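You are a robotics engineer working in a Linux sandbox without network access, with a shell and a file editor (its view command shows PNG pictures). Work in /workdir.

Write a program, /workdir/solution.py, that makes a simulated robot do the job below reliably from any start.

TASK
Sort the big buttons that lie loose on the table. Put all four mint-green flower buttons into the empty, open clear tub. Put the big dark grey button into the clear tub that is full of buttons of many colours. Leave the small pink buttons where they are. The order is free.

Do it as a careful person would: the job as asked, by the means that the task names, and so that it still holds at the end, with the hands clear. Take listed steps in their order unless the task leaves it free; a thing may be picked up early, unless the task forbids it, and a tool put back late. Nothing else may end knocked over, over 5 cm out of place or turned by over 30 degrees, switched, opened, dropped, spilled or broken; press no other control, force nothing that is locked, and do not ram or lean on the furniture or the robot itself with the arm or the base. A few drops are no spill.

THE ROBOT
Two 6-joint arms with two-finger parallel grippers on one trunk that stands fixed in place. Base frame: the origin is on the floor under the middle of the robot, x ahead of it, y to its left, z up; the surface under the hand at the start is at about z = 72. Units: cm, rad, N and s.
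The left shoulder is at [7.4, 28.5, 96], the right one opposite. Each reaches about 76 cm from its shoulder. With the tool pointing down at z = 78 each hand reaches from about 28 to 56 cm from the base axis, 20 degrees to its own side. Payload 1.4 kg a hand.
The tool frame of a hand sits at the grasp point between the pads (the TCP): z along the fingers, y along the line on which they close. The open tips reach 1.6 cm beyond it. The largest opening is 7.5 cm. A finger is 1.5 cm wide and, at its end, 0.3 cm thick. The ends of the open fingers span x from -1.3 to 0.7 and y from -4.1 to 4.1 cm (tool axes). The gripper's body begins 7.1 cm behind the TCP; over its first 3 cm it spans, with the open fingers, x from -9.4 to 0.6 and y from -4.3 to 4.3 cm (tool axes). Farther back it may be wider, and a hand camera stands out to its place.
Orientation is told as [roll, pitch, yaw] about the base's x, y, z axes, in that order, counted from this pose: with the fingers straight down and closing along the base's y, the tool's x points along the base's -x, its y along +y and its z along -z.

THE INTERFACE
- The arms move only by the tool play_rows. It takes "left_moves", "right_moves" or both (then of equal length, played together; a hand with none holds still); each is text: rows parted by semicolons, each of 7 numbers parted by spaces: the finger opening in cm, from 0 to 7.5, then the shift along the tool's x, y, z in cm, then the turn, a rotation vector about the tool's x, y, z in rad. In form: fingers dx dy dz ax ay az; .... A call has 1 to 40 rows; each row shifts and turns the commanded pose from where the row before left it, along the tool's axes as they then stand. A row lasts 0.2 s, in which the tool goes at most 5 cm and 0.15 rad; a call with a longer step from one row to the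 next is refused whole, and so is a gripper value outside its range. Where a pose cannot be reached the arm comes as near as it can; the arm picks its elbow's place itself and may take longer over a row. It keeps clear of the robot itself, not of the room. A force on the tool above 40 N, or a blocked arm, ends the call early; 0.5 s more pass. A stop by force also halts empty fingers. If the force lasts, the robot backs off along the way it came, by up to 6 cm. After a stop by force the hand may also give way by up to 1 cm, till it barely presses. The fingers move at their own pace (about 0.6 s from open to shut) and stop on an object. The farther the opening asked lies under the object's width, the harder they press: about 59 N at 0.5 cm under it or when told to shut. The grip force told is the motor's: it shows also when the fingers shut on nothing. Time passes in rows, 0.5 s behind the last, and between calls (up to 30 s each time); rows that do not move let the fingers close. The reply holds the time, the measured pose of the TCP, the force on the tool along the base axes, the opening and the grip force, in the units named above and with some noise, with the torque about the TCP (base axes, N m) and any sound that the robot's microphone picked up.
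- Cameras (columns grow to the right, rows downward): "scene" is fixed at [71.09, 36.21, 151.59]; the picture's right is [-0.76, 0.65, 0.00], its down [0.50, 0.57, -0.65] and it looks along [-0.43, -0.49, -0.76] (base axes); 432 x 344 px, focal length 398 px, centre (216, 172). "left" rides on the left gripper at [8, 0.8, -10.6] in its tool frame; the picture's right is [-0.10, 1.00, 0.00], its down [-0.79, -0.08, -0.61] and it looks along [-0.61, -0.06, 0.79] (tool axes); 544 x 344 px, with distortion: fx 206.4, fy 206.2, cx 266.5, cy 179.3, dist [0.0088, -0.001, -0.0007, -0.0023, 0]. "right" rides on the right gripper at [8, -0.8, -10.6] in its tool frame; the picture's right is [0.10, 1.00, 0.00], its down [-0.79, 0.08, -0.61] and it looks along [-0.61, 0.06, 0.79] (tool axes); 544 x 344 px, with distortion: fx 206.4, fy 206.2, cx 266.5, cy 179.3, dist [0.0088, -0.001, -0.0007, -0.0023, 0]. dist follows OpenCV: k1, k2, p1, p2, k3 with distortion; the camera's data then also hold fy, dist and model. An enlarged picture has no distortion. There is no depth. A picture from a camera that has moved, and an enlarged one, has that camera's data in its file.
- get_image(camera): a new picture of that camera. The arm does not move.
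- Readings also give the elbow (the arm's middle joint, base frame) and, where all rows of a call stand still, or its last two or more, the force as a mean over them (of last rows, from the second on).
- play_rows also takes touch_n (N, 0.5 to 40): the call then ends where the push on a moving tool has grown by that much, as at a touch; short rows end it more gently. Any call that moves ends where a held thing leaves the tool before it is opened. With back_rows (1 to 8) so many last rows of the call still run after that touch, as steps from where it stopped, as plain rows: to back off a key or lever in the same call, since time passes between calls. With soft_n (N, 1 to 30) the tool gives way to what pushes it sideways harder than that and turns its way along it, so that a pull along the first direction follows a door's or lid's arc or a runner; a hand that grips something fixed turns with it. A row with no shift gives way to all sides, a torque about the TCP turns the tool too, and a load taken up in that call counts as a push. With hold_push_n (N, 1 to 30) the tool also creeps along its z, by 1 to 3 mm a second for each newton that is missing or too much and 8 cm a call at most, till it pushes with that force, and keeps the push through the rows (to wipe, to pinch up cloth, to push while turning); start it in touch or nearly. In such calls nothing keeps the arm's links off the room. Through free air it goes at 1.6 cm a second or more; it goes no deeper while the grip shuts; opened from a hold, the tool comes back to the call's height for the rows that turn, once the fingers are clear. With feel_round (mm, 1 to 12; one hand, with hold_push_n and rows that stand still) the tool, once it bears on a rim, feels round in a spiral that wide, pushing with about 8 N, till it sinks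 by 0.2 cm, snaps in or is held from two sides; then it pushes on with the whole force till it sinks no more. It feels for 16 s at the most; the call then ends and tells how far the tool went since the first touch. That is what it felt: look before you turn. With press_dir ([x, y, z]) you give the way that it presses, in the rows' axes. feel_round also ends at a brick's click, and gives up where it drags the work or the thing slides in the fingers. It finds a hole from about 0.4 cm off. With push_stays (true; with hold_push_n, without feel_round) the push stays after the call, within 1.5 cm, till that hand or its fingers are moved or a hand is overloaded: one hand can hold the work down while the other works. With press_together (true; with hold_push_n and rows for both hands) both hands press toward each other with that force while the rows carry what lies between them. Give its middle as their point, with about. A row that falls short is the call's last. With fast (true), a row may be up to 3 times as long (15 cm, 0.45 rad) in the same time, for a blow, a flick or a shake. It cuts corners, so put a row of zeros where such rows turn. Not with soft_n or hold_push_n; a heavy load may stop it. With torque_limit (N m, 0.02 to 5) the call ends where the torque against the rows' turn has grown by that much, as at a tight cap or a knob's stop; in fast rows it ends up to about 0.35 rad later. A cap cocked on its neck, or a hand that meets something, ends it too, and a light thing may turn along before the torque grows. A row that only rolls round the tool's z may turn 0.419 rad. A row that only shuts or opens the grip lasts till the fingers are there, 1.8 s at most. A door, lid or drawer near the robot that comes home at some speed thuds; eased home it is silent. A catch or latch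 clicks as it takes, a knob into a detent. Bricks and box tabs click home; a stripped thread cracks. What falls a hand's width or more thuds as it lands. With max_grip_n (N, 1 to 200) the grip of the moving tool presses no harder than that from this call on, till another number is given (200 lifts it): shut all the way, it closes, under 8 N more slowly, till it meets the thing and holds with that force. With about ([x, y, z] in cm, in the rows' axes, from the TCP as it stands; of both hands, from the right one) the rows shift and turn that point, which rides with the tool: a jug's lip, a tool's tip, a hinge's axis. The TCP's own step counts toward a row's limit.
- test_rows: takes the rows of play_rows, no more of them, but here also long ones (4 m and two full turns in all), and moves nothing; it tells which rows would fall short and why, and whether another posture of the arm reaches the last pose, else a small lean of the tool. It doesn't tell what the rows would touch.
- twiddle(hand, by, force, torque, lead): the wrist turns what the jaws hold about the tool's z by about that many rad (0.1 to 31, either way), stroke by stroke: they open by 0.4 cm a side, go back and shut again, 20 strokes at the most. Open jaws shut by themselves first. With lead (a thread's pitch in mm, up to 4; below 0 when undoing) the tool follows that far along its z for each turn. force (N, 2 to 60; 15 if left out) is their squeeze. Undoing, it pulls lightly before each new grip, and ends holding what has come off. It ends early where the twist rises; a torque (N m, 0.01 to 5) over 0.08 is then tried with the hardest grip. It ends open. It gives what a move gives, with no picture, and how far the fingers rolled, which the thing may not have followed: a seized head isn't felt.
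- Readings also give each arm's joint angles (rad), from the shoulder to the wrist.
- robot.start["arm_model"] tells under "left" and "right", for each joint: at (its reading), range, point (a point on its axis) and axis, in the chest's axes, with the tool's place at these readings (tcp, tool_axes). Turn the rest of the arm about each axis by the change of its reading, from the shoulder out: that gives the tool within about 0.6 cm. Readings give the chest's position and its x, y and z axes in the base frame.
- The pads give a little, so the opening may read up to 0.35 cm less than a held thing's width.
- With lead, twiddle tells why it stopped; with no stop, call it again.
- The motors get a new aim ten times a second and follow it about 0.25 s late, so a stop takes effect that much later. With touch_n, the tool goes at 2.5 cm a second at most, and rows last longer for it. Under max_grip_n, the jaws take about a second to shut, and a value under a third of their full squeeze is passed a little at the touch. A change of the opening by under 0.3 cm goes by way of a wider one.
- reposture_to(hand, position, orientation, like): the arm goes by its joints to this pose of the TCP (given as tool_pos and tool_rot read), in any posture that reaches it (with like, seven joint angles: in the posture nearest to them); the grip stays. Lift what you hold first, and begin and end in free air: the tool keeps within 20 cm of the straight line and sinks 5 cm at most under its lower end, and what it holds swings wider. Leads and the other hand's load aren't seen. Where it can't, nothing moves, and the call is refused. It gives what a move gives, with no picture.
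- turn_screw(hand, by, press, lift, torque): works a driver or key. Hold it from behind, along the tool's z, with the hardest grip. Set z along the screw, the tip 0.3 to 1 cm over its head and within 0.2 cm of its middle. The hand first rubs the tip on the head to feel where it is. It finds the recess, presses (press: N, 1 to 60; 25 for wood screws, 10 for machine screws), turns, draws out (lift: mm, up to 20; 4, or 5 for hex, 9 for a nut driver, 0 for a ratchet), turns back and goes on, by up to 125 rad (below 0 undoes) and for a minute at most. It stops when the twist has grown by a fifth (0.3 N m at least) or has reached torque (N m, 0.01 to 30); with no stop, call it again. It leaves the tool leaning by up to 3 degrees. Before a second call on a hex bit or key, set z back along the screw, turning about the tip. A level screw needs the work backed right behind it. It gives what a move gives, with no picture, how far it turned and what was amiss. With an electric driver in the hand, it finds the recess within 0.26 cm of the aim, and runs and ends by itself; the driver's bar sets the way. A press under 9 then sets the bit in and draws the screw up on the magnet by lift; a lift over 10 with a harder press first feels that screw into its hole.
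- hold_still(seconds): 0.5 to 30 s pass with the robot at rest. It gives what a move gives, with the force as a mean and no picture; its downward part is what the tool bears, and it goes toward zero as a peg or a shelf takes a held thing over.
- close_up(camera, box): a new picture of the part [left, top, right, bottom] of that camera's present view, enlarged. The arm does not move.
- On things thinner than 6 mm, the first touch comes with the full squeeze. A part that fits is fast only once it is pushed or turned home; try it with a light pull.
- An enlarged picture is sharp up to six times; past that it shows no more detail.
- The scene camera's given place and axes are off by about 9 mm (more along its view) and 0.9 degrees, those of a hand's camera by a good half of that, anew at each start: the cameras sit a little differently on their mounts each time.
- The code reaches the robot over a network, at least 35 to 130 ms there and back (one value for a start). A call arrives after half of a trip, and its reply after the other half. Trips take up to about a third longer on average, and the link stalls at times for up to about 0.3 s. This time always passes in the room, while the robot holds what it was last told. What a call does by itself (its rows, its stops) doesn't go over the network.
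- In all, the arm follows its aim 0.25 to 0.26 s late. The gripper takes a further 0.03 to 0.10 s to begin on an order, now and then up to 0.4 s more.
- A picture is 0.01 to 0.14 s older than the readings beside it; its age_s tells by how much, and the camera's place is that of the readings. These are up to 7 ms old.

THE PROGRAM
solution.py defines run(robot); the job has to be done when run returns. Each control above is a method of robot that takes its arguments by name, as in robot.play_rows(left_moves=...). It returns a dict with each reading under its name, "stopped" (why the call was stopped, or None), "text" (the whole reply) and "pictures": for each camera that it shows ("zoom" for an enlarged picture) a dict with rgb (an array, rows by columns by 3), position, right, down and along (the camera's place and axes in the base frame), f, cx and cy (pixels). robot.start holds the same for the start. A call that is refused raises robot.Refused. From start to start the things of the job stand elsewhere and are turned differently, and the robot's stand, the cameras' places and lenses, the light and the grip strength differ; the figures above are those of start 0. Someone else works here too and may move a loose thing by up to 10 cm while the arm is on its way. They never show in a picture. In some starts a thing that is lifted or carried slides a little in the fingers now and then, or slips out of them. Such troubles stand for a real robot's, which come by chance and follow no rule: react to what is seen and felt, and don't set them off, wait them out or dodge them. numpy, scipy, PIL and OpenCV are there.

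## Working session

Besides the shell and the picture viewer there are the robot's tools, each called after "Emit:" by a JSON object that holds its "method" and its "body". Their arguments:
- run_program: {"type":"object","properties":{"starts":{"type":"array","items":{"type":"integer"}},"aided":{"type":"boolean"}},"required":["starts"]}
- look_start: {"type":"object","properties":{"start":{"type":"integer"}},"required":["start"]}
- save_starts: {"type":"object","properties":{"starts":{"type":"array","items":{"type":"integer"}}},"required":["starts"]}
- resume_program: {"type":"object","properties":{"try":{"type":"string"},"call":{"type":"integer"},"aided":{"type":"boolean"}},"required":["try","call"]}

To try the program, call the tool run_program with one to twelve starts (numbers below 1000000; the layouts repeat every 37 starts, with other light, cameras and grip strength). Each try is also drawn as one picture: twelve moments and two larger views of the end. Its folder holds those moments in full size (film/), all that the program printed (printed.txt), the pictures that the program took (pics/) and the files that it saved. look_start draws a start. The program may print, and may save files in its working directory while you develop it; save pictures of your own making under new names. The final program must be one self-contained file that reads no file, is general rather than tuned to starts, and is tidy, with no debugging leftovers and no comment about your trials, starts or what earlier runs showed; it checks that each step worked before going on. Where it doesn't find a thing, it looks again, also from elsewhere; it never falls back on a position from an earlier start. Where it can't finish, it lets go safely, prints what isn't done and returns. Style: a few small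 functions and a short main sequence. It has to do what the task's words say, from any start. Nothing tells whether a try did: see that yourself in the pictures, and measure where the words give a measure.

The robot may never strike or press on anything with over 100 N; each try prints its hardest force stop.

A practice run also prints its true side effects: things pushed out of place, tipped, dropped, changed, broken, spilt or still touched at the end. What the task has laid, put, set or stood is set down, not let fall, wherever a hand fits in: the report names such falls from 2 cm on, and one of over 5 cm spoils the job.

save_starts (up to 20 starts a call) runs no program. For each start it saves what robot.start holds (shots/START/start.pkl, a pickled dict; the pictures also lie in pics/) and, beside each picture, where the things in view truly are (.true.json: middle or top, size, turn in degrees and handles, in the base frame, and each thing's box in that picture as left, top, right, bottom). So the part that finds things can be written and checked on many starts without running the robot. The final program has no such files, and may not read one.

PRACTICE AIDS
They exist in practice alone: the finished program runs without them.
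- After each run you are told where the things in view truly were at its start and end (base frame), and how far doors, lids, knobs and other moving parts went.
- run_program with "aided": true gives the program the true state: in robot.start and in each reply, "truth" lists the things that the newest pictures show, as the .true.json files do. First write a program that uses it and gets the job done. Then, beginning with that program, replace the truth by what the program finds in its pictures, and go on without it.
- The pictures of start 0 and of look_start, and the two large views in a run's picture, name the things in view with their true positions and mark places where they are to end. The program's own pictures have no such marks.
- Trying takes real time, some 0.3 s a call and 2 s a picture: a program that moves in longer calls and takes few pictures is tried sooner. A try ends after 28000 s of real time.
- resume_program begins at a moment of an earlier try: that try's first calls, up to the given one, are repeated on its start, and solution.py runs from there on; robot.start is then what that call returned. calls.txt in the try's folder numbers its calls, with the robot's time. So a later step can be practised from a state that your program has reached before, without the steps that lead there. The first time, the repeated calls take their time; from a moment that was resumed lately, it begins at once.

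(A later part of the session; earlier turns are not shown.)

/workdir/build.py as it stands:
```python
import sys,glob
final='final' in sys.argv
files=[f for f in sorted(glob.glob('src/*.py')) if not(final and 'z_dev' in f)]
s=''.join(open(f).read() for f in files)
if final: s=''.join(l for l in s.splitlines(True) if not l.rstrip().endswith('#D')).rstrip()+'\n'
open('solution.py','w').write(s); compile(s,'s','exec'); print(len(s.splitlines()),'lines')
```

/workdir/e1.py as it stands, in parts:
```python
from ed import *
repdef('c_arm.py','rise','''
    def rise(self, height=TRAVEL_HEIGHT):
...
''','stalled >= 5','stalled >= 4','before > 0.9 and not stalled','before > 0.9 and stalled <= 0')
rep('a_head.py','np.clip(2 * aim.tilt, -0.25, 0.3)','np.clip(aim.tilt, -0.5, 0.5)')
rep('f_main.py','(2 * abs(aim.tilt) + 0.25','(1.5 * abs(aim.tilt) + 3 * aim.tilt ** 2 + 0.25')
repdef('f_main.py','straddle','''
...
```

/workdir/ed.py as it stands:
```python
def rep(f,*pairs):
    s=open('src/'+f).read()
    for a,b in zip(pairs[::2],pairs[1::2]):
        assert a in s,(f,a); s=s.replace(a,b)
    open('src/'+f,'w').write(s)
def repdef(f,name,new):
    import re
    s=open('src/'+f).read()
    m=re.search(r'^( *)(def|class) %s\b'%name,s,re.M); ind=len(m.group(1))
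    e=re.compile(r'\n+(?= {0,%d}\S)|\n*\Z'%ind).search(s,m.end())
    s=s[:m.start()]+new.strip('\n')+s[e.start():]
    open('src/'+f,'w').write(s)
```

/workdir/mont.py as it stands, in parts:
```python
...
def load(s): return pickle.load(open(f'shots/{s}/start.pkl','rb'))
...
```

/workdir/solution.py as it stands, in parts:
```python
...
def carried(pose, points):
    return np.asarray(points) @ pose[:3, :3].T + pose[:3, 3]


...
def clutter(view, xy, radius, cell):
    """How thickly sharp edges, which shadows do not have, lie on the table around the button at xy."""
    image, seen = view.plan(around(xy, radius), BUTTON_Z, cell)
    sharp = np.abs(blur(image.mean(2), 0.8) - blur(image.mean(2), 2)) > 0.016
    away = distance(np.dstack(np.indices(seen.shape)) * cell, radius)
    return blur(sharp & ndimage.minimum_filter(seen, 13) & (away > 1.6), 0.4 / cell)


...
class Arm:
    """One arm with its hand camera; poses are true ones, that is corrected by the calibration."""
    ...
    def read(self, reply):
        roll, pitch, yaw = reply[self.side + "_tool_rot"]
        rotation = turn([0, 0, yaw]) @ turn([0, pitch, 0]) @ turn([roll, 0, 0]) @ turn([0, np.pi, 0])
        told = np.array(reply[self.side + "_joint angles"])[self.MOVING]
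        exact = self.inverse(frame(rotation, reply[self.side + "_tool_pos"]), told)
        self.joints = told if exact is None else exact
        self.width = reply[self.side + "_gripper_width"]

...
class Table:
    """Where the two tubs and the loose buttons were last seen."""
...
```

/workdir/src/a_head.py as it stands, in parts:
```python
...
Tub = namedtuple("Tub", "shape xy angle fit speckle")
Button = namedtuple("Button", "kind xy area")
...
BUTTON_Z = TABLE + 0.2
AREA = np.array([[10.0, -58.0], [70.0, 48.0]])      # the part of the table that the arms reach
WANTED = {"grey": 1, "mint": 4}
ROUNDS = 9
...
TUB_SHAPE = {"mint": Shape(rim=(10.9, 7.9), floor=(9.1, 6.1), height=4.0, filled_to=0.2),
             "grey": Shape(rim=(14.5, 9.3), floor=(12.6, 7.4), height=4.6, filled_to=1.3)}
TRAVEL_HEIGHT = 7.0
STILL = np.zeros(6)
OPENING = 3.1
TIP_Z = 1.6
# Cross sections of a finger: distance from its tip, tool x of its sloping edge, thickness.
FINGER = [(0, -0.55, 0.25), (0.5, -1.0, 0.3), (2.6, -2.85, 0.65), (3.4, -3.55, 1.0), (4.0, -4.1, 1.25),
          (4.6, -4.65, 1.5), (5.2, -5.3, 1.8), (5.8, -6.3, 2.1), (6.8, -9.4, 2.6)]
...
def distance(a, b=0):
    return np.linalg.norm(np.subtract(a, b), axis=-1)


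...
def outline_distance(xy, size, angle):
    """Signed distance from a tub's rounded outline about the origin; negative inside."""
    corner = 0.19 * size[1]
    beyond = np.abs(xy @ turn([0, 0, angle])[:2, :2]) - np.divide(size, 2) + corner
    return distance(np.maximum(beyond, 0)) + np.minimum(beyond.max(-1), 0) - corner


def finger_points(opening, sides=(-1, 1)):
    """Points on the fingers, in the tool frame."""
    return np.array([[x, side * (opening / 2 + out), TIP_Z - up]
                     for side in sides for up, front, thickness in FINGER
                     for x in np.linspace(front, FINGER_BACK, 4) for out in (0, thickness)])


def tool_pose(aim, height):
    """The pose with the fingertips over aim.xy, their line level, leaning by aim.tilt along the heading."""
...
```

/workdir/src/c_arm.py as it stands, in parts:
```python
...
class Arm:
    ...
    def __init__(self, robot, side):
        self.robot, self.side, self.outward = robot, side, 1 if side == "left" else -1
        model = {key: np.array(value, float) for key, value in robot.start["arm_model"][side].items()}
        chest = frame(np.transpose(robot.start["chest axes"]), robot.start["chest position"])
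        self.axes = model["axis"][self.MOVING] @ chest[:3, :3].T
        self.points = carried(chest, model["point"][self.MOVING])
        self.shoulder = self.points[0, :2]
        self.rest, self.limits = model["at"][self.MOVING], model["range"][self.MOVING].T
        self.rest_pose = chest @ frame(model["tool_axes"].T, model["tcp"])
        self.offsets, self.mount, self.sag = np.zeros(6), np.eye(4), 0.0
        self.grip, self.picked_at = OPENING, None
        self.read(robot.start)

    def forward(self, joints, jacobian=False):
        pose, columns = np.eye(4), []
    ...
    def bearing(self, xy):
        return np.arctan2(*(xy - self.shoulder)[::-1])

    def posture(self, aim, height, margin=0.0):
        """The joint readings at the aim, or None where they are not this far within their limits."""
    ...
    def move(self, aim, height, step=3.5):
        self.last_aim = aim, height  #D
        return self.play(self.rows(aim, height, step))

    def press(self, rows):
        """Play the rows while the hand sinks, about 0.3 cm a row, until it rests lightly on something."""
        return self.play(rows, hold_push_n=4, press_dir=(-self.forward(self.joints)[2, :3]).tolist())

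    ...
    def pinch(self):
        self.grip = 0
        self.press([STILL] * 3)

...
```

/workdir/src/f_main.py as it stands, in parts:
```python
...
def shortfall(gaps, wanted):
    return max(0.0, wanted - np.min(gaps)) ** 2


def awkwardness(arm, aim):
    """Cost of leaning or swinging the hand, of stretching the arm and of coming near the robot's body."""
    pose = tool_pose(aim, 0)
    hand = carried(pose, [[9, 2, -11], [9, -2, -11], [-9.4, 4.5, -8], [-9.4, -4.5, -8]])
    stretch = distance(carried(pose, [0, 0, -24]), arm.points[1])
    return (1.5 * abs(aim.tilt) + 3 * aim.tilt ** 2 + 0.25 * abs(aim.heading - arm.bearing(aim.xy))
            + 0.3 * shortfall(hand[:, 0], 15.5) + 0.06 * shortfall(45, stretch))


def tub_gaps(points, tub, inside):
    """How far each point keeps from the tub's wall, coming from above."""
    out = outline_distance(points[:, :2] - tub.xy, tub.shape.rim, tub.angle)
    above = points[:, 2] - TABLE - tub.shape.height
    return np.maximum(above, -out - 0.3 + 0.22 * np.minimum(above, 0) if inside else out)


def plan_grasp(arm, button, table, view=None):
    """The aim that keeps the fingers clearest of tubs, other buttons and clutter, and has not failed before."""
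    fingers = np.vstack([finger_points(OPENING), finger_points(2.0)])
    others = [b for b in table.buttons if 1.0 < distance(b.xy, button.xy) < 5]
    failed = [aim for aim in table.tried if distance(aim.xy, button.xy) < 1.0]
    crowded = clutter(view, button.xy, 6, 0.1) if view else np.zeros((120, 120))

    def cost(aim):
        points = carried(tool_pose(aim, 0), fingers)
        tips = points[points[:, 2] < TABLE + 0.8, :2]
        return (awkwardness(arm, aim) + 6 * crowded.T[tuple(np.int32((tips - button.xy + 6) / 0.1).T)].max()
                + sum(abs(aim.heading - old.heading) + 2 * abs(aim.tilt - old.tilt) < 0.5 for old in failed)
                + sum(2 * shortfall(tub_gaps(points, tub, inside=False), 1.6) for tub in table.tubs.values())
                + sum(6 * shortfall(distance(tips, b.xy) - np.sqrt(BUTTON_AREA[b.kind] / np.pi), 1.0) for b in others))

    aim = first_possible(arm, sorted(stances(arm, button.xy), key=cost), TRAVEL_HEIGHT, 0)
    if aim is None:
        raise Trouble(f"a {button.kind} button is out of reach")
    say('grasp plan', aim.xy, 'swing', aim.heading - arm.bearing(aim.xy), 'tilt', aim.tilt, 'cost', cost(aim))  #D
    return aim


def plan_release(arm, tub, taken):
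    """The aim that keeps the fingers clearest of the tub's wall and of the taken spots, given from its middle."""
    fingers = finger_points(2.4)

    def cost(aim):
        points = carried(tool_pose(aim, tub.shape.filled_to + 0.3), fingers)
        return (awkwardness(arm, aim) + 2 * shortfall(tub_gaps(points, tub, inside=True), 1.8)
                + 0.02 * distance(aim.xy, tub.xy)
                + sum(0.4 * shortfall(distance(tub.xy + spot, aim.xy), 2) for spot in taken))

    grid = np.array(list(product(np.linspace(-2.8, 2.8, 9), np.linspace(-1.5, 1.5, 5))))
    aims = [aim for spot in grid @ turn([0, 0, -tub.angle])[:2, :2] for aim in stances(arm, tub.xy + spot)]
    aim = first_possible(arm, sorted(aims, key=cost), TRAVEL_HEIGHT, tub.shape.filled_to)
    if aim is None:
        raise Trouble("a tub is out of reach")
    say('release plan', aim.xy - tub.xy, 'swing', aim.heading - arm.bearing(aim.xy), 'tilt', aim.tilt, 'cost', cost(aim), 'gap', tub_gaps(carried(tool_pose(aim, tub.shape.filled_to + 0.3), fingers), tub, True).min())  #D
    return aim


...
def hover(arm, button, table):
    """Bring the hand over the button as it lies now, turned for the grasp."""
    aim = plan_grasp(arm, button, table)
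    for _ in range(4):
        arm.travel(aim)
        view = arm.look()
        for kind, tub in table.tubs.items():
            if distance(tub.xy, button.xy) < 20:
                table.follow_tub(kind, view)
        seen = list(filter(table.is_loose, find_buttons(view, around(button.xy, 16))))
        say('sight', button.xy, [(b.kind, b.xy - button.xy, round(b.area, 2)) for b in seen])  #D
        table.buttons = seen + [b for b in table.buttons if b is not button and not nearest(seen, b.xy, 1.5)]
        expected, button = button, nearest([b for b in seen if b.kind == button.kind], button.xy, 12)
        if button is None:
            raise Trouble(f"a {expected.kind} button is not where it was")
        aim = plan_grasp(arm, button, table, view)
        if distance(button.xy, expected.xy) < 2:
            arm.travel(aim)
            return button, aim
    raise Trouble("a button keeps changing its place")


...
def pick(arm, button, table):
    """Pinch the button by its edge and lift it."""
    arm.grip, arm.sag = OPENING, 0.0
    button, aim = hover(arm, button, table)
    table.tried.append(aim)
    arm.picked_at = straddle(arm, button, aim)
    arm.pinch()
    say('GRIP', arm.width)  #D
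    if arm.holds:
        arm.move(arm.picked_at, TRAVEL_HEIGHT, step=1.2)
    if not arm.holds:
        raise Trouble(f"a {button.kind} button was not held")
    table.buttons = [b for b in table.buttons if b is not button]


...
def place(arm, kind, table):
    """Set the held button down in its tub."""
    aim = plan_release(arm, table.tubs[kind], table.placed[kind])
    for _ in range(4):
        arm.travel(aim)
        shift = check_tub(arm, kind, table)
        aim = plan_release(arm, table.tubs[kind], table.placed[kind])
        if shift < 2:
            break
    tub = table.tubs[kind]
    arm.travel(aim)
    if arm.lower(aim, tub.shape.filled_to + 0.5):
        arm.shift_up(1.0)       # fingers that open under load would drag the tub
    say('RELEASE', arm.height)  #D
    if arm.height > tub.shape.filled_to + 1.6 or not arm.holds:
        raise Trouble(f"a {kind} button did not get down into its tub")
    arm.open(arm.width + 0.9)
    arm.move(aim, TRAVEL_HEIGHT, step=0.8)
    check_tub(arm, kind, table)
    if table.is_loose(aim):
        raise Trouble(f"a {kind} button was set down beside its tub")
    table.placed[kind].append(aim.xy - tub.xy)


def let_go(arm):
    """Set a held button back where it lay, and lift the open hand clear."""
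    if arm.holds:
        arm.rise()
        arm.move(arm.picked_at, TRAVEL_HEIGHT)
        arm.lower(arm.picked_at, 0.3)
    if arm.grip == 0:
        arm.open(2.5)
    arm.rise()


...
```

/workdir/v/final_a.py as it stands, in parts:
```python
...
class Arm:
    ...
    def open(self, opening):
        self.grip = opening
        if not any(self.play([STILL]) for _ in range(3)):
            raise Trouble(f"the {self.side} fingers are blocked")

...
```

View /workdir/runs/016_start27/film.png

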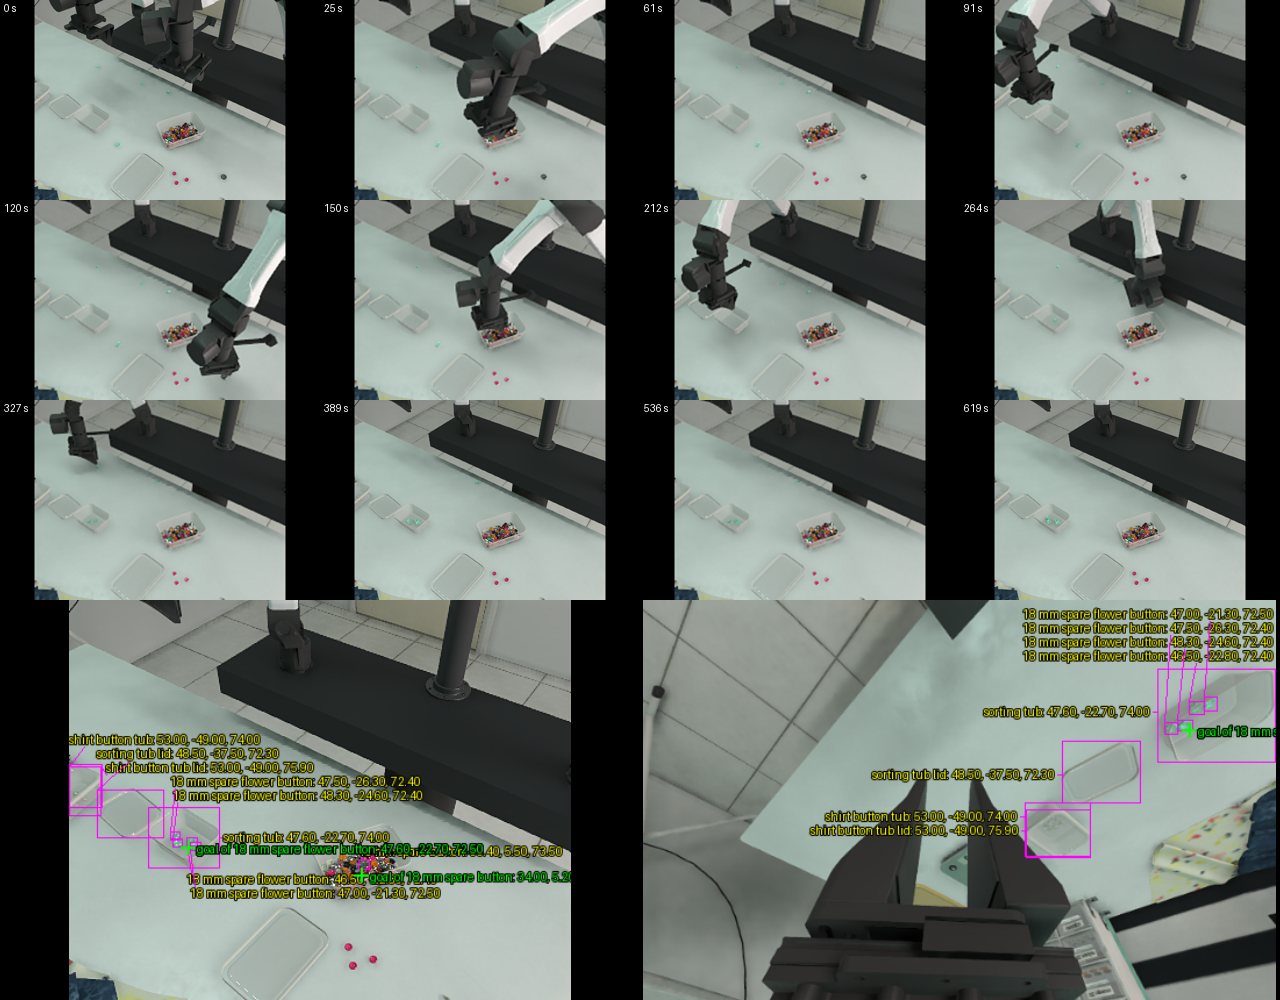

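```bash
cd /workdir && sed -n 205,228p runs/016_start34/calls.txt | cut -c1-150; python3 - <<'E'
import cv2,numpy as np
fs=['runs/016_start34/pics/%s.png'%n for n in ('218_zoom','225_right','240_right','244_right')]+['runs/016_start27/pics/%s.png'%n for n in ('405_right','489_right','498_zoom','416_zoom','203_zoom')]
ims=[cv2.resize(cv2.imread(f),(544,344)) for f in fs]
cv2.imwrite('v/a.png',np.vstack([np.hstack(ims[i:i+3]) for i in (0,3,6)]))
E
```

```text
205 291.2 s play_rows
206 291.3 s get_image
207 291.9 s test_rows
208 293.6 s play_rows
209 296.0 s play_rows
210 296.1 s get_image
211 296.6 s test_rows
212 297.6 s play_rows
213 300.0 s play_rows
214 301.9 s play_rows
215 303.4 s play_rows
216 304.4 s play_rows
217 305.4 s play_rows
218 306.4 s play_rows
219 307.3 s play_rows
220 307.4 s close_up
221 308.4 s play_rows
222 309.4 s play_rows
223 310.3 s play_rows
224 311.3 s play_rows
225 312.3 s play_rows
226 313.2 s play_rows
227 313.3 s close_up
228 314.9 s play_rows
```

View /workdir/v/a.png

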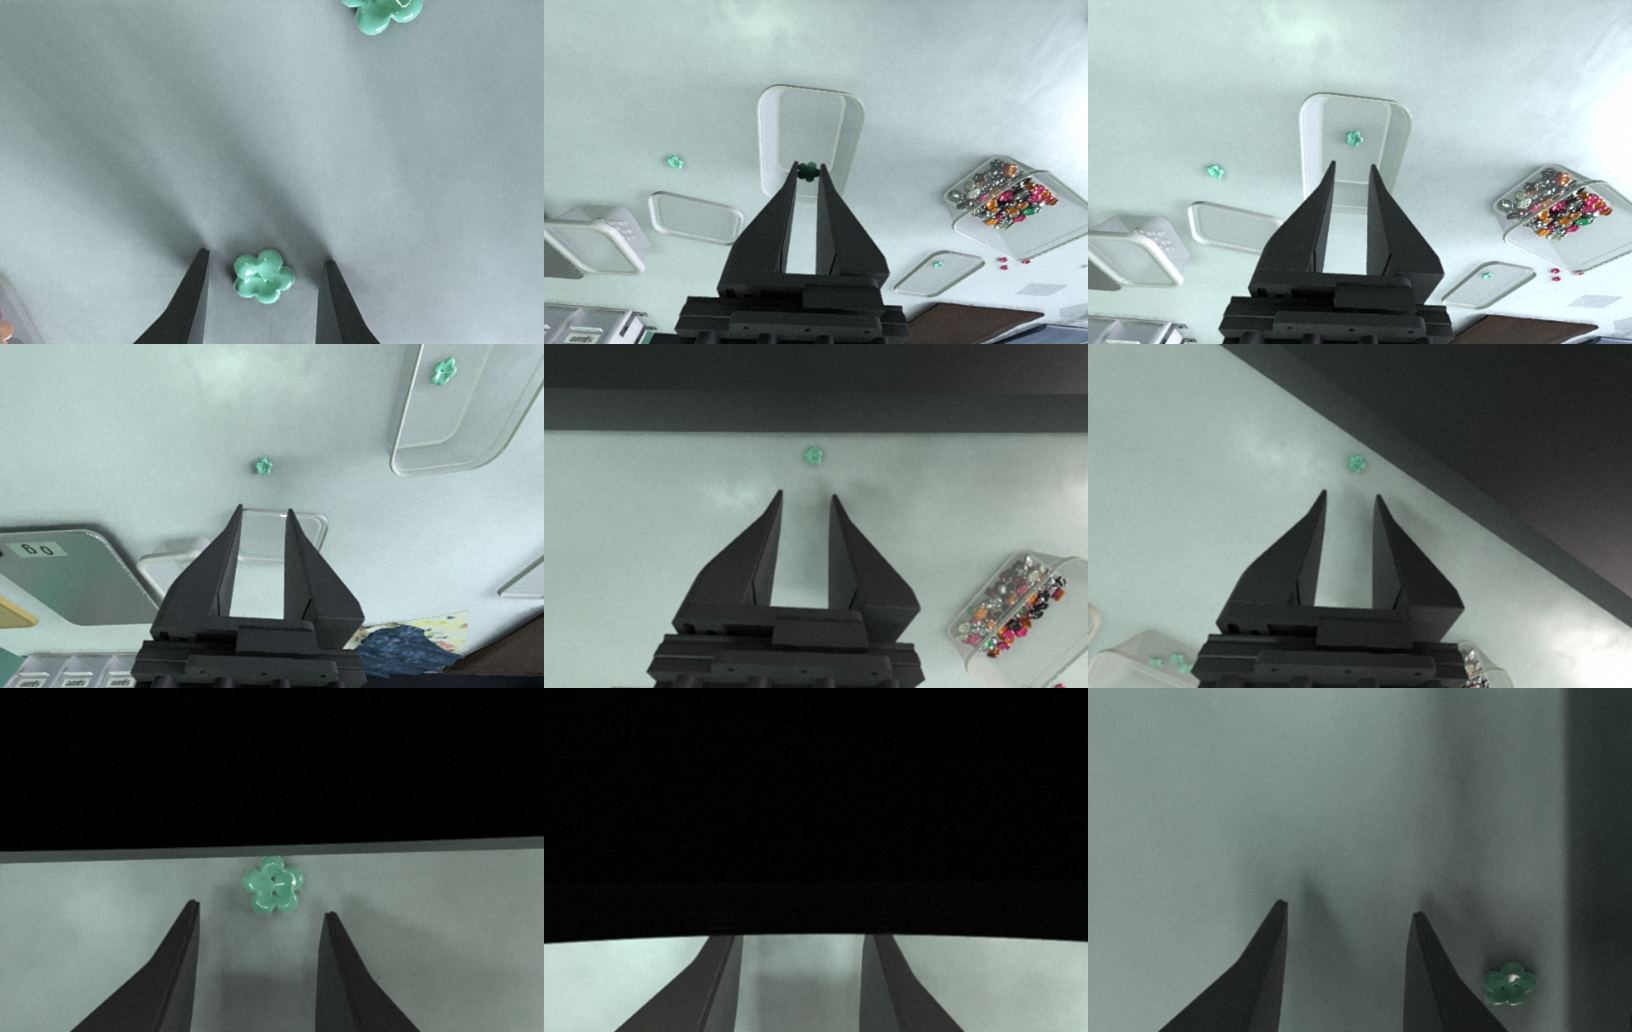

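```bash
cd /workdir && python3 - <<'E'
import cv2,numpy as np,json
fs=['runs/016_start34/pics/%s.png'%n for n in ('130_right','140_zoom','147_zoom','161_zoom','169_right','186_right','333_scene')]
import glob,os
z=sorted(glob.glob('runs/016_start34/pics/*png'))
print([os.path.basename(f) for f in z[-8:]])
fs+=z[-6:-4]
ims=[cv2.resize(cv2.imread(f),(544,344)) for f in fs]
cv2.imwrite('v/a.png',np.vstack([np.hstack(ims[i:i+3]) for i in (0,3,6)]))
def ray(f,u,v):
    d=json.load(open(f)); r=np.array(d['along'])+np.array(d['right'])*(u-d['cx'])/d['f']+np.array(d['down'])*(v-d['cy'])/d['f']
    return np.array(d['position']),r
g=lambda u,v:((u-69)/1.163,(v-600)/1.163)
for name,obs in (('top',[('016_start27',g(220,661)),('016_start36',g(220,677)),('014_start42',g(69,764))]),('bot',[('016_start27',g(222,690)),('016_start36',g(223,706)),('014_start42',g(69,803))])):
    for r,(u,v) in obs:
        p,d=ray(f'runs/{r}/pics/000_scene.json',u,v)
        print(name,r,p,[(z,(p+d*(z-p[2])/d[2])[:2].round(1).tolist()) for z in (78,82,86,88,90)])
E
sed -n 118,160p runs/016_start34/calls.txt | cut -c1-100 | tr '\n' ';'
```

```text
['374_right.png', '383_right.png', '393_zoom.png', '399_zoom.png', '410_zoom.png', '425_zoom.png', '432_right.png', '445_right.png']
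top 016_start27 [ 79.64  30.76 142.52] [(78, [4.3, -56.7]), (82, [9.0, -51.2]), (86, [13.7, -45.8]), (88, [16.0, -43.1]), (90, [18.3, -40.4])]
top 016_start36 [ 85.49  28.69 140.38] [(78, [6.5, -51.3]), (82, [11.6, -46.2]), (86, [16.6, -41.1]), (88, [19.2, -38.5]), (90, [21.7, -35.9])]
top 014_start42 [ 72.1  -19.97 151.53] [(78, [6.1, -46.2]), (82, [9.7, -44.8]), (86, [13.3, -43.4]), (88, [15.1, -42.7]), (90, [16.9, -41.9])]
bot 016_start27 [ 79.64  30.76 142.52] [(78, [13.3, -47.1]), (82, [17.4, -42.3]), (86, [21.5, -37.5]), (88, [23.6, -35.1]), (90, [25.6, -32.6])]
bot 016_start36 [ 85.49  28.69 140.38] [(78, [15.5, -42.6]), (82, [19.9, -38.0]), (86, [24.4, -33.4]), (88, [26.7, -31.2]), (90, [28.9, -28.9])]
bot 014_start42 [ 72.1  -19.97 151.53] [(78, [14.4, -46.4]), (82, [17.5, -45.0]), (86, [20.7, -43.5]), (88, [22.2, -42.8]), (90, [23.8, -42.1])]
118 185.0 s play_rows;119 185.9 s play_rows;120 186.9 s play_rows;121 187.9 s play_rows;122 187.9 s close_up;123 189.3 s play_rows;124 190.7 s play_rows;125 191.9 s play_rows;126 192.9 s play_rows;127 193.8 s play_rows;128 194.8 s play_rows;129 195.8 s play_rows;130 196.8 s play_rows;131 197.7 s play_rows;132 198.7 s play_rows;133 199.7 s play_rows;134 199.7 s close_up;135 201.9 s play_rows;136 203.9 s play_rows;137 204.8 s test_rows;138 206.8 s play_rows;139 209.2 s play_rows;140 211.6 s play_rows;141 211.6 s get_image;142 213.1 s test_rows;143 214.0 s play_rows;144 216.4 s play_rows;145 218.2 s play_rows;146 219.9 s play_rows;147 221.3 s play_rows;148 222.3 s play_rows;149 223.3 s play_rows;150 224.2 s play_rows;151 225.2 s play_rows;152 226.4 s play_rows;153 228.6 s play_rows;154 228.7 s test_rows;155 231.2 s play_rows;156 233.6 s play_rows;157 233.7 s get_image;158 234.3 s test_rows;159 235.3 s play_rows;160 237.7 s play_rows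;
```

View /workdir/v/a.png

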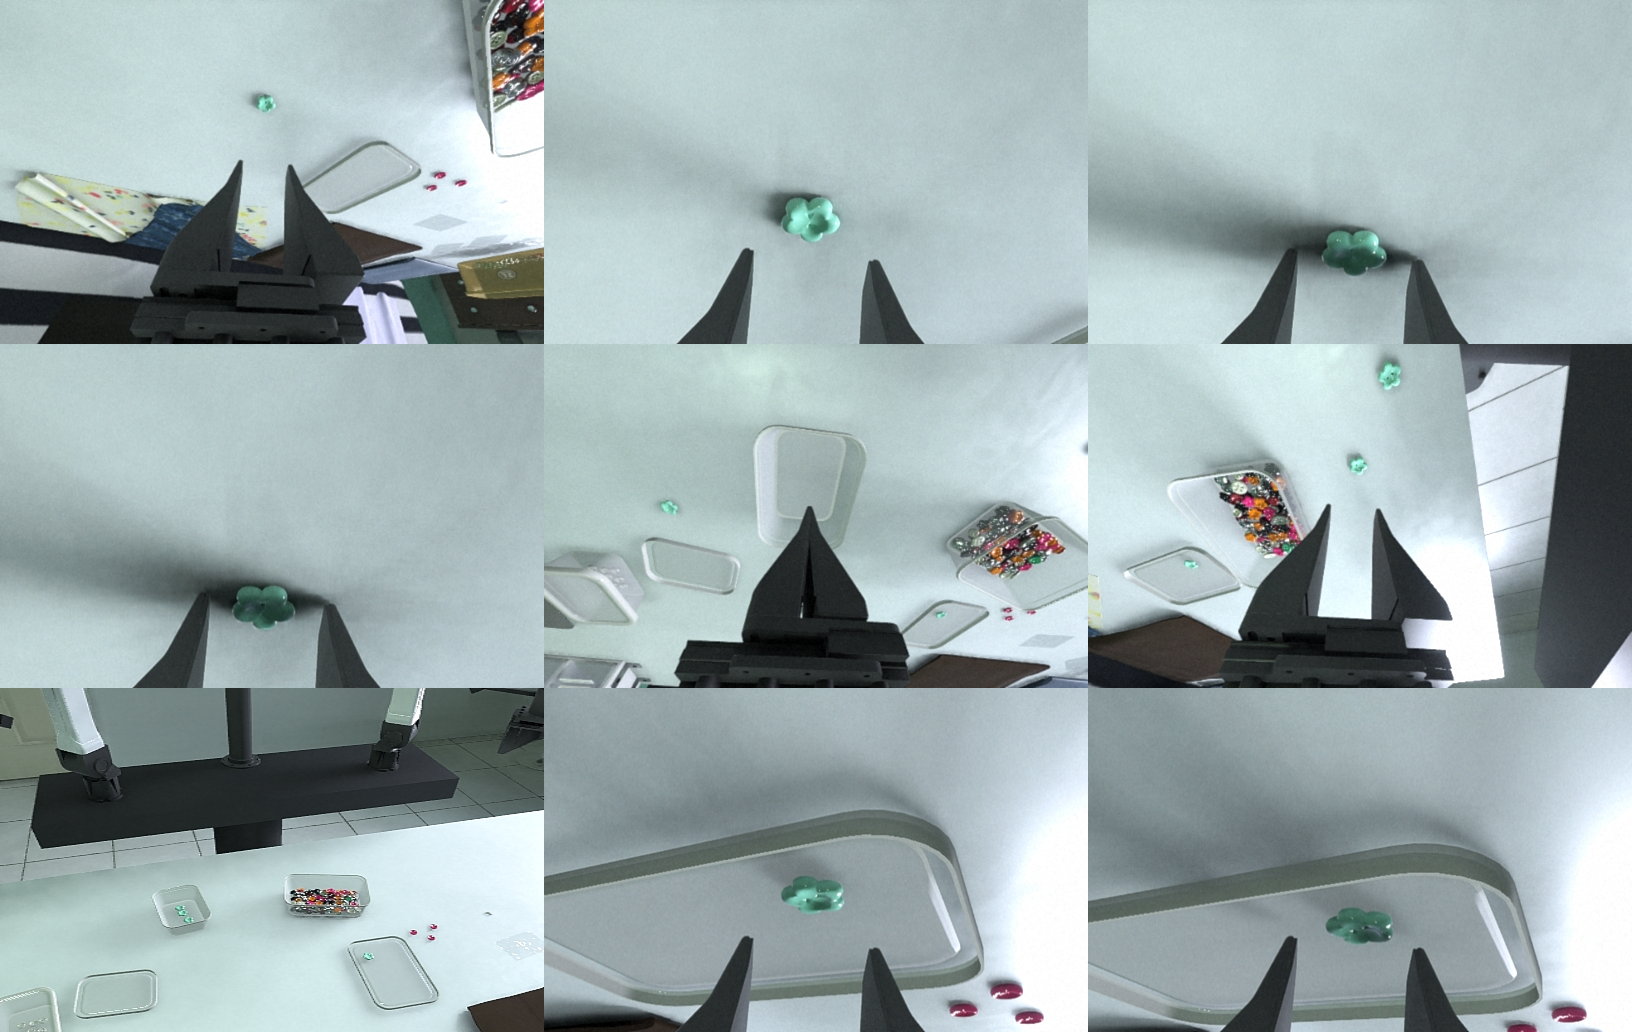

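```bash
cd /workdir && grep -l max_grip runs/*/solution.py | cut -d/ -f2 | tr '\n' ' '; grep -h max_grip runs/*/solution.py | sort | uniq -c; python3 - <<'E'
import pickle,numpy as np,types,json
src=open('solution.py').read()
exec(src)
for s in (0,3,7,12,20):
    st=pickle.load(open(f'shots/{s}/start.pkl','rb'))
    r=types.SimpleNamespace(start=st)
    for side in('left','right'):
        a=Arm(r,side); print(s,side,carried(np.linalg.inv(a.pose),st['pictures'][side]['position']).round(2),end='  ')
    print()
def ray(f,u,v):
    d=json.load(open(f)); r=np.array(d['along'])+np.array(d['right'])*(u-d['cx'])/d['f']+np.array(d['down'])*(v-d['cy'])/d['f']
    return np.array(d['position']),r
for n,u,v in(('498_zoom',272,155),('498_zoom',272,168),('416_zoom',272,246),('405_right',272,47),('405_right',272,87)):
    p,d=ray(f'runs/016_start27/pics/{n}.json',u,v); print(n,p,[(z,round((p+d*(z-p[2])/d[2])[0],1)) for z in (72,78,86,87,88)])
E
```

```text
0 left [  7.95   0.79 -10.51]  0 right [  8.07  -0.77 -10.63]  
3 left [  7.95   0.76 -10.56]  3 right [  7.89  -0.75 -10.64]  
7 left [  7.92   0.71 -10.52]  7 right [  7.87  -0.67 -10.64]  
12 left [  7.98   0.79 -10.55]  12 right [  8.    -0.86 -10.66]  
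20 left [  7.93   0.73 -10.5 ]  20 right [  7.85  -0.68 -10.67]  
498_zoom [ 16.34 -18.18  88.88] [(72, np.float64(15.0)), (78, np.float64(15.5)), (86, np.float64(16.1)), (87, np.float64(16.2)), (88, np.float64(16.3))]
498_zoom [ 16.34 -18.18  88.88] [(72, np.float64(15.4)), (78, np.float64(15.7)), (86, np.float64(16.2)), (87, np.float64(16.2)), (88, np.float64(16.3))]
416_zoom [ 16.07 -17.84  88.6 ] [(72, np.float64(17.4)), (78, np.float64(16.9)), (86, np.float64(16.3)), (87, np.float64(16.2)), (88, np.float64(16.1))]
405_right [ 18.55 -18.35  94.03] [(72, np.float64(10.0)), (78, np.float64(12.3)), (86, np.float64(15.4)), (87, np.float64(15.8)), (88, np.float64(16.2))]
405_right [ 18.55 -18.35  94.03] [(72, np.float64(13.6)), (78, np.float64(14.9)), (86, np.float64(16.7)), (87, np.float64(17.0)), (88, np.float64(17.2))]
```

```bash
cd /workdir && python3 - <<'E'
from ed import *
rep('a_head.py','OPENING = 3.1\n','OPENING = 3.1\nRELEASE_OPENING = 2.45\nGRIP_FORCE = 15\n',
'WANTED =','PLATE_X = 15.5                                      # the front of the plate that carries the arms\nWANTED =')
rep('c_arm.py','''        self.read(robot.start)
''','''        self.read(robot.start)
        self.camera = carried(np.linalg.inv(self.pose), robot.start["pictures"][side]["position"])
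''',
'''    def press(self, rows):''','''    def press(self, rows, **options):''',
'''press_dir=(-self.forward(self.joints)[2, :3]).tolist())''','''press_dir=(-self.forward(self.joints)[2, :3]).tolist(), **options)''',
'''self.press([STILL] * 3)''','''self.press([STILL] * 5, max_grip_n=GRIP_FORCE)''')
repdef('f_main.py','awkwardness','''
def awkwardness(arm, aim):
    """Cost of leaning or swinging the hand, of stretching the arm and of coming near the robot's body."""
    pose = tool_pose(aim, 0)
    hand = carried(pose, [[9, 2, -11], [9, -2, -11], [-9.4, 4.5, -8], [-9.4, -4.5, -8]])
    stretch = distance(carried(pose, [0, 0, -24]), arm.points[1])
    return (1.5 * abs(aim.tilt) + 3 * aim.tilt ** 2 + 0.25 * abs(aim.heading - arm.bearing(aim.xy))
            + 0.3 * shortfall(hand[:, 0], PLATE_X) + 0.4 * shortfall(carried(pose, arm.camera)[0], PLATE_X + 3)
            + 0.06 * shortfall(45, stretch))
''')
rep('f_main.py','''def plan_grasp(''','''def hiddenness(arm, aim, tubs):
    """Cost of a tub's wall coming between the hand's camera and the button."""
    line = np.linspace([*aim.xy, BUTTON_Z], carried(tool_pose(aim, 1), arm.camera), 40)
    return sum(min(5 * shortfall(tub_gaps(line, tub, inside=False), 1.0), 3) for tub in tubs)


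def plan_grasp(''',
'''        return (awkwardness(arm, aim) + 6 * crowded.T[tuple(np.int32((tips - button.xy + 6) / 0.1).T)].max()
''','''        return (awkwardness(arm, aim) + hiddenness(arm, aim, table.tubs.values())
                + 6 * crowded.T[tuple(np.int32((tips - button.xy + 6) / 0.1).T)].max()
''',
'''"""The aim that keeps the fingers clearest of tubs, other buttons and clutter, and has not failed before."""''',
'''"""An aim not yet tried that keeps the button in sight and the fingers clear of tubs, buttons and clutter."""''',
'''        if button is None:
''','''        if button is None:
            table.tried.append(aim)
''',
'''    if arm.holds:
        arm.move(arm.picked_at, TRAVEL_HEIGHT, step=1.2)
    if not arm.holds:
''','''    if not (arm.holds and arm.move(arm.picked_at, TRAVEL_HEIGHT, step=1.2) and arm.holds):
''',
'finger_points(2.4)','finger_points(RELEASE_OPENING)','arm.open(arm.width + 0.9)','arm.open(RELEASE_OPENING)','arm.open(2.5)','arm.open(RELEASE_OPENING)')
E
python3 build.py final; cat > t7.py <<'E'
import pickle,numpy as np,types,json,glob,sys
exec(open('solution.py').read().split('import pickle, time as _time')[0])
say=lambda *a:None
st=pickle.load(open('shots/0/start.pkl','rb'))
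r=types.SimpleNamespace(start=st)
arms=[Arm(r,s) for s in('left','right')]
Arm.can_go=lambda s,aim,*h: all(s.posture(aim,x,0.14) is not None for x in h)
def case(kind,b,t,ang):
    tb=Table(r,arms); tub=Tub(TUB_SHAPE[kind[0]],np.array(t,float),ang,1,1); tb.tubs={kind[0]:tub}
    arm=arms[kind[1]=='mint']
    aim=plan_grasp(arm,Button(kind[1],np.array(b,float),2),tb)
    pts=carried(tool_pose(aim,0),np.vstack([finger_points(OPENING),finger_points(2)]))
    line=np.linspace([*aim.xy,BUTTON_Z],carried(tool_pose(aim,1),arm.camera),40)
    return np.round([aim.heading-arm.bearing(aim.xy),aim.tilt,tub_gaps(pts,tub,False).min(),tub_gaps(line,tub,False).min(),carried(tool_pose(aim,0),arm.camera)[0]],2)
print('36',case(('grey','grey'),(41.1,18.1),(39.1,11.5),0))
print('30',case(('grey','grey'),(38.1,16.0),(40.1,7.9),np.radians(-15)))
for b in((19,-17.8),(18.9,-10.1),(21.1,-21.7),(20.7,3.9),(20.4,-29.6),(19.3,-9.9),(22.4,-3.3),(17,-25)): print(b,case(('mint','mint'),b,(47,-22),0))
for kinds,t in((('grey','grey'),(39,10)),(('grey','mint'),(39,8)),(('mint','mint'),(40,-18))):
  for ang in (0,0.8,1.57,2.4):
    out=[]
    for a in np.radians(np.arange(0,360,30)):
        d=np.array([np.cos(a),np.sin(a)]); rr=np.arange(0,15,0.05)
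        k=np.argmax(outline_distance(rr[:,None]*d,TUB_SHAPE[kinds[0]].rim,ang)>2.0)
        b=t+rr[k]*d
        if kinds==('grey','mint') and b[1]>10: continue
        c=case(kinds,b,t,ang); out.append('%d:%.2f/%.1f/%.1f'%(round(np.degrees(a)),c[1],c[2],c[3]))
    print(kinds,ang,' '.join(out))
E
python3 t7.py
```

```text
819 lines
36 [ 1.9  -0.3   1.09  0.62 40.32]
30 [ 1.33 -0.15  1.29  0.76 33.71]
(19, -17.8) [ 0.76 -0.   18.46 22.28 19.3 ]
(18.9, -10.1) [ 0.38 -0.   20.24 23.48 18.09]
(21.1, -21.7) [ 0.76 -0.   14.62 20.45 19.38]
(20.7, 3.9) [ 0.19 -0.   27.17 26.48 19.69]
(20.4, -29.6) [ 1.33 -0.   15.11 21.73 19.45]
(19.3, -9.9) [ 0.38 -0.   19.95 23.16 18.41]
(22.4, -3.3) [ 0.   -0.   20.59 24.2  18.83]
(17, -25) [ 0.95 -0.45 18.86 24.28 17.3 ]
('grey', 'grey') 0 0:-0.00/1.3/-0.4 30:-0.30/1.1/0.7 60:-0.30/1.1/0.7 90:-0.30/1.1/0.7 120:-0.30/1.0/0.7 150:0.60/0.7/2.0 180:-0.30/0.4/0.8 210:-0.30/1.1/0.8 240:-0.30/1.0/0.7 270:-0.30/0.8/0.8 300:-0.00/1.4/-0.4 330:-0.00/0.5/0.8
('grey', 'grey') 0.8 0:-0.00/1.5/-0.4 30:-0.30/1.2/0.7 60:-0.30/1.1/0.7 90:-0.30/0.8/1.0 120:0.60/0.5/2.0 150:0.60/0.5/2.0 180:0.60/0.8/2.0 210:-0.30/1.1/0.8 240:-0.30/1.1/0.7 270:-0.15/1.0/0.5 300:-0.00/1.3/-0.4 330:-0.00/1.3/-0.4
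('grey', 'grey') 1.57 0:-0.00/1.2/-0.4 30:-0.00/1.4/-0.4 60:-0.30/1.1/0.8 90:-0.30/1.2/0.7 120:-0.00/0.6/0.8 150:0.60/0.6/2.0 180:0.60/0.5/2.0 210:0.60/0.6/2.0 240:-0.30/1.3/0.7 270:-0.30/0.7/0.8 300:-0.00/0.7/0.7 330:-0.00/1.3/-0.4
('grey', 'grey') 2.4 0:-0.00/0.6/0.6 30:-0.30/1.0/0.7 60:-0.30/1.1/0.7 90:-0.30/1.3/0.7 120:0.60/0.6/2.0 150:0.60/0.6/2.0 180:-0.30/1.2/0.7 210:-0.30/1.0/0.7 240:-0.30/1.1/0.7 270:-0.30/1.2/0.8 300:-0.00/1.5/-0.4 330:-0.00/0.8/-0.3
('grey', 'mint') 0 0:0.45/-0.2/-1.7 180:-0.30/0.8/0.7 210:0.60/0.7/2.0 240:-0.30/0.4/0.9 270:-0.30/0.5/0.9 300:-0.30/0.6/0.8 330:-0.30/0.4/0.8
('grey', 'mint') 0.8 0:0.60/-0.3/2.0 180:-0.30/1.2/0.7 210:0.60/0.7/2.0 240:0.60/0.6/2.0 270:-0.30/1.2/0.7 300:-0.30/1.1/0.7 330:-0.30/0.8/0.7
('grey', 'mint') 1.57 0:-0.45/-0.1/1.5 180:-0.30/0.7/0.7 210:-0.30/0.6/0.7 240:0.60/0.8/2.0 270:-0.30/0.6/0.9 300:-0.30/1.2/0.6 330:0.30/0.3/-1.3
('grey', 'mint') 2.4 0:0.45/0.0/-1.7 180:0.60/0.8/2.0 210:0.60/0.5/2.0 240:0.60/0.6/2.0 270:0.60/0.7/2.0 300:-0.30/1.2/0.6 330:-0.30/0.4/0.7
('mint', 'mint') 0 0:-0.00/1.2/-0.1 30:-0.00/0.7/0.7 60:-0.30/1.1/0.8 90:-0.30/1.1/0.8 120:-0.30/1.1/0.8 150:-0.30/1.1/0.8 180:0.60/0.7/2.0 210:0.60/0.9/2.0 240:-0.30/1.1/0.8 270:-0.30/1.1/0.8 300:-0.30/1.2/0.8 330:-0.15/0.9/0.7
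('mint', 'mint') 0.8 0:-0.00/0.8/0.6 30:-0.00/1.4/-0.1 60:-0.15/1.1/0.4 90:-0.30/1.3/0.8 120:-0.30/1.1/0.8 150:-0.30/1.1/0.8 180:-0.30/0.8/0.8 210:0.60/0.7/2.0 240:0.60/0.6/2.0 270:-0.30/1.2/0.8 300:-0.30/1.1/0.8 330:-0.30/1.1/0.8
('mint', 'mint') 1.57 0:-0.15/1.1/0.3 30:-0.15/1.3/0.3 60:-0.15/0.8/0.8 90:-0.30/1.0/0.8 120:-0.30/1.3/0.8 150:0.60/0.7/2.0 180:0.60/0.7/2.0 210:0.60/0.7/2.0 240:-0.30/1.0/1.0 270:-0.30/1.2/0.8 300:-0.30/1.2/0.8 330:-0.15/1.2/0.3
('mint', 'mint') 2.4 0:-0.00/0.8/0.8 30:-0.15/1.1/0.3 60:-0.00/1.4/-0.1 90:-0.30/1.2/0.8 120:-0.30/1.2/0.8 150:-0.30/1.1/0.8 180:0.60/0.9/2.0 210:0.60/0.6/2.0 240:0.60/0.6/2.0 270:-0.30/1.1/0.8 300:-0.30/1.2/0.8 330:-0.30/1.1/0.8
```

```bash
cd /workdir && python3 build.py
```

```text
874 lines
```

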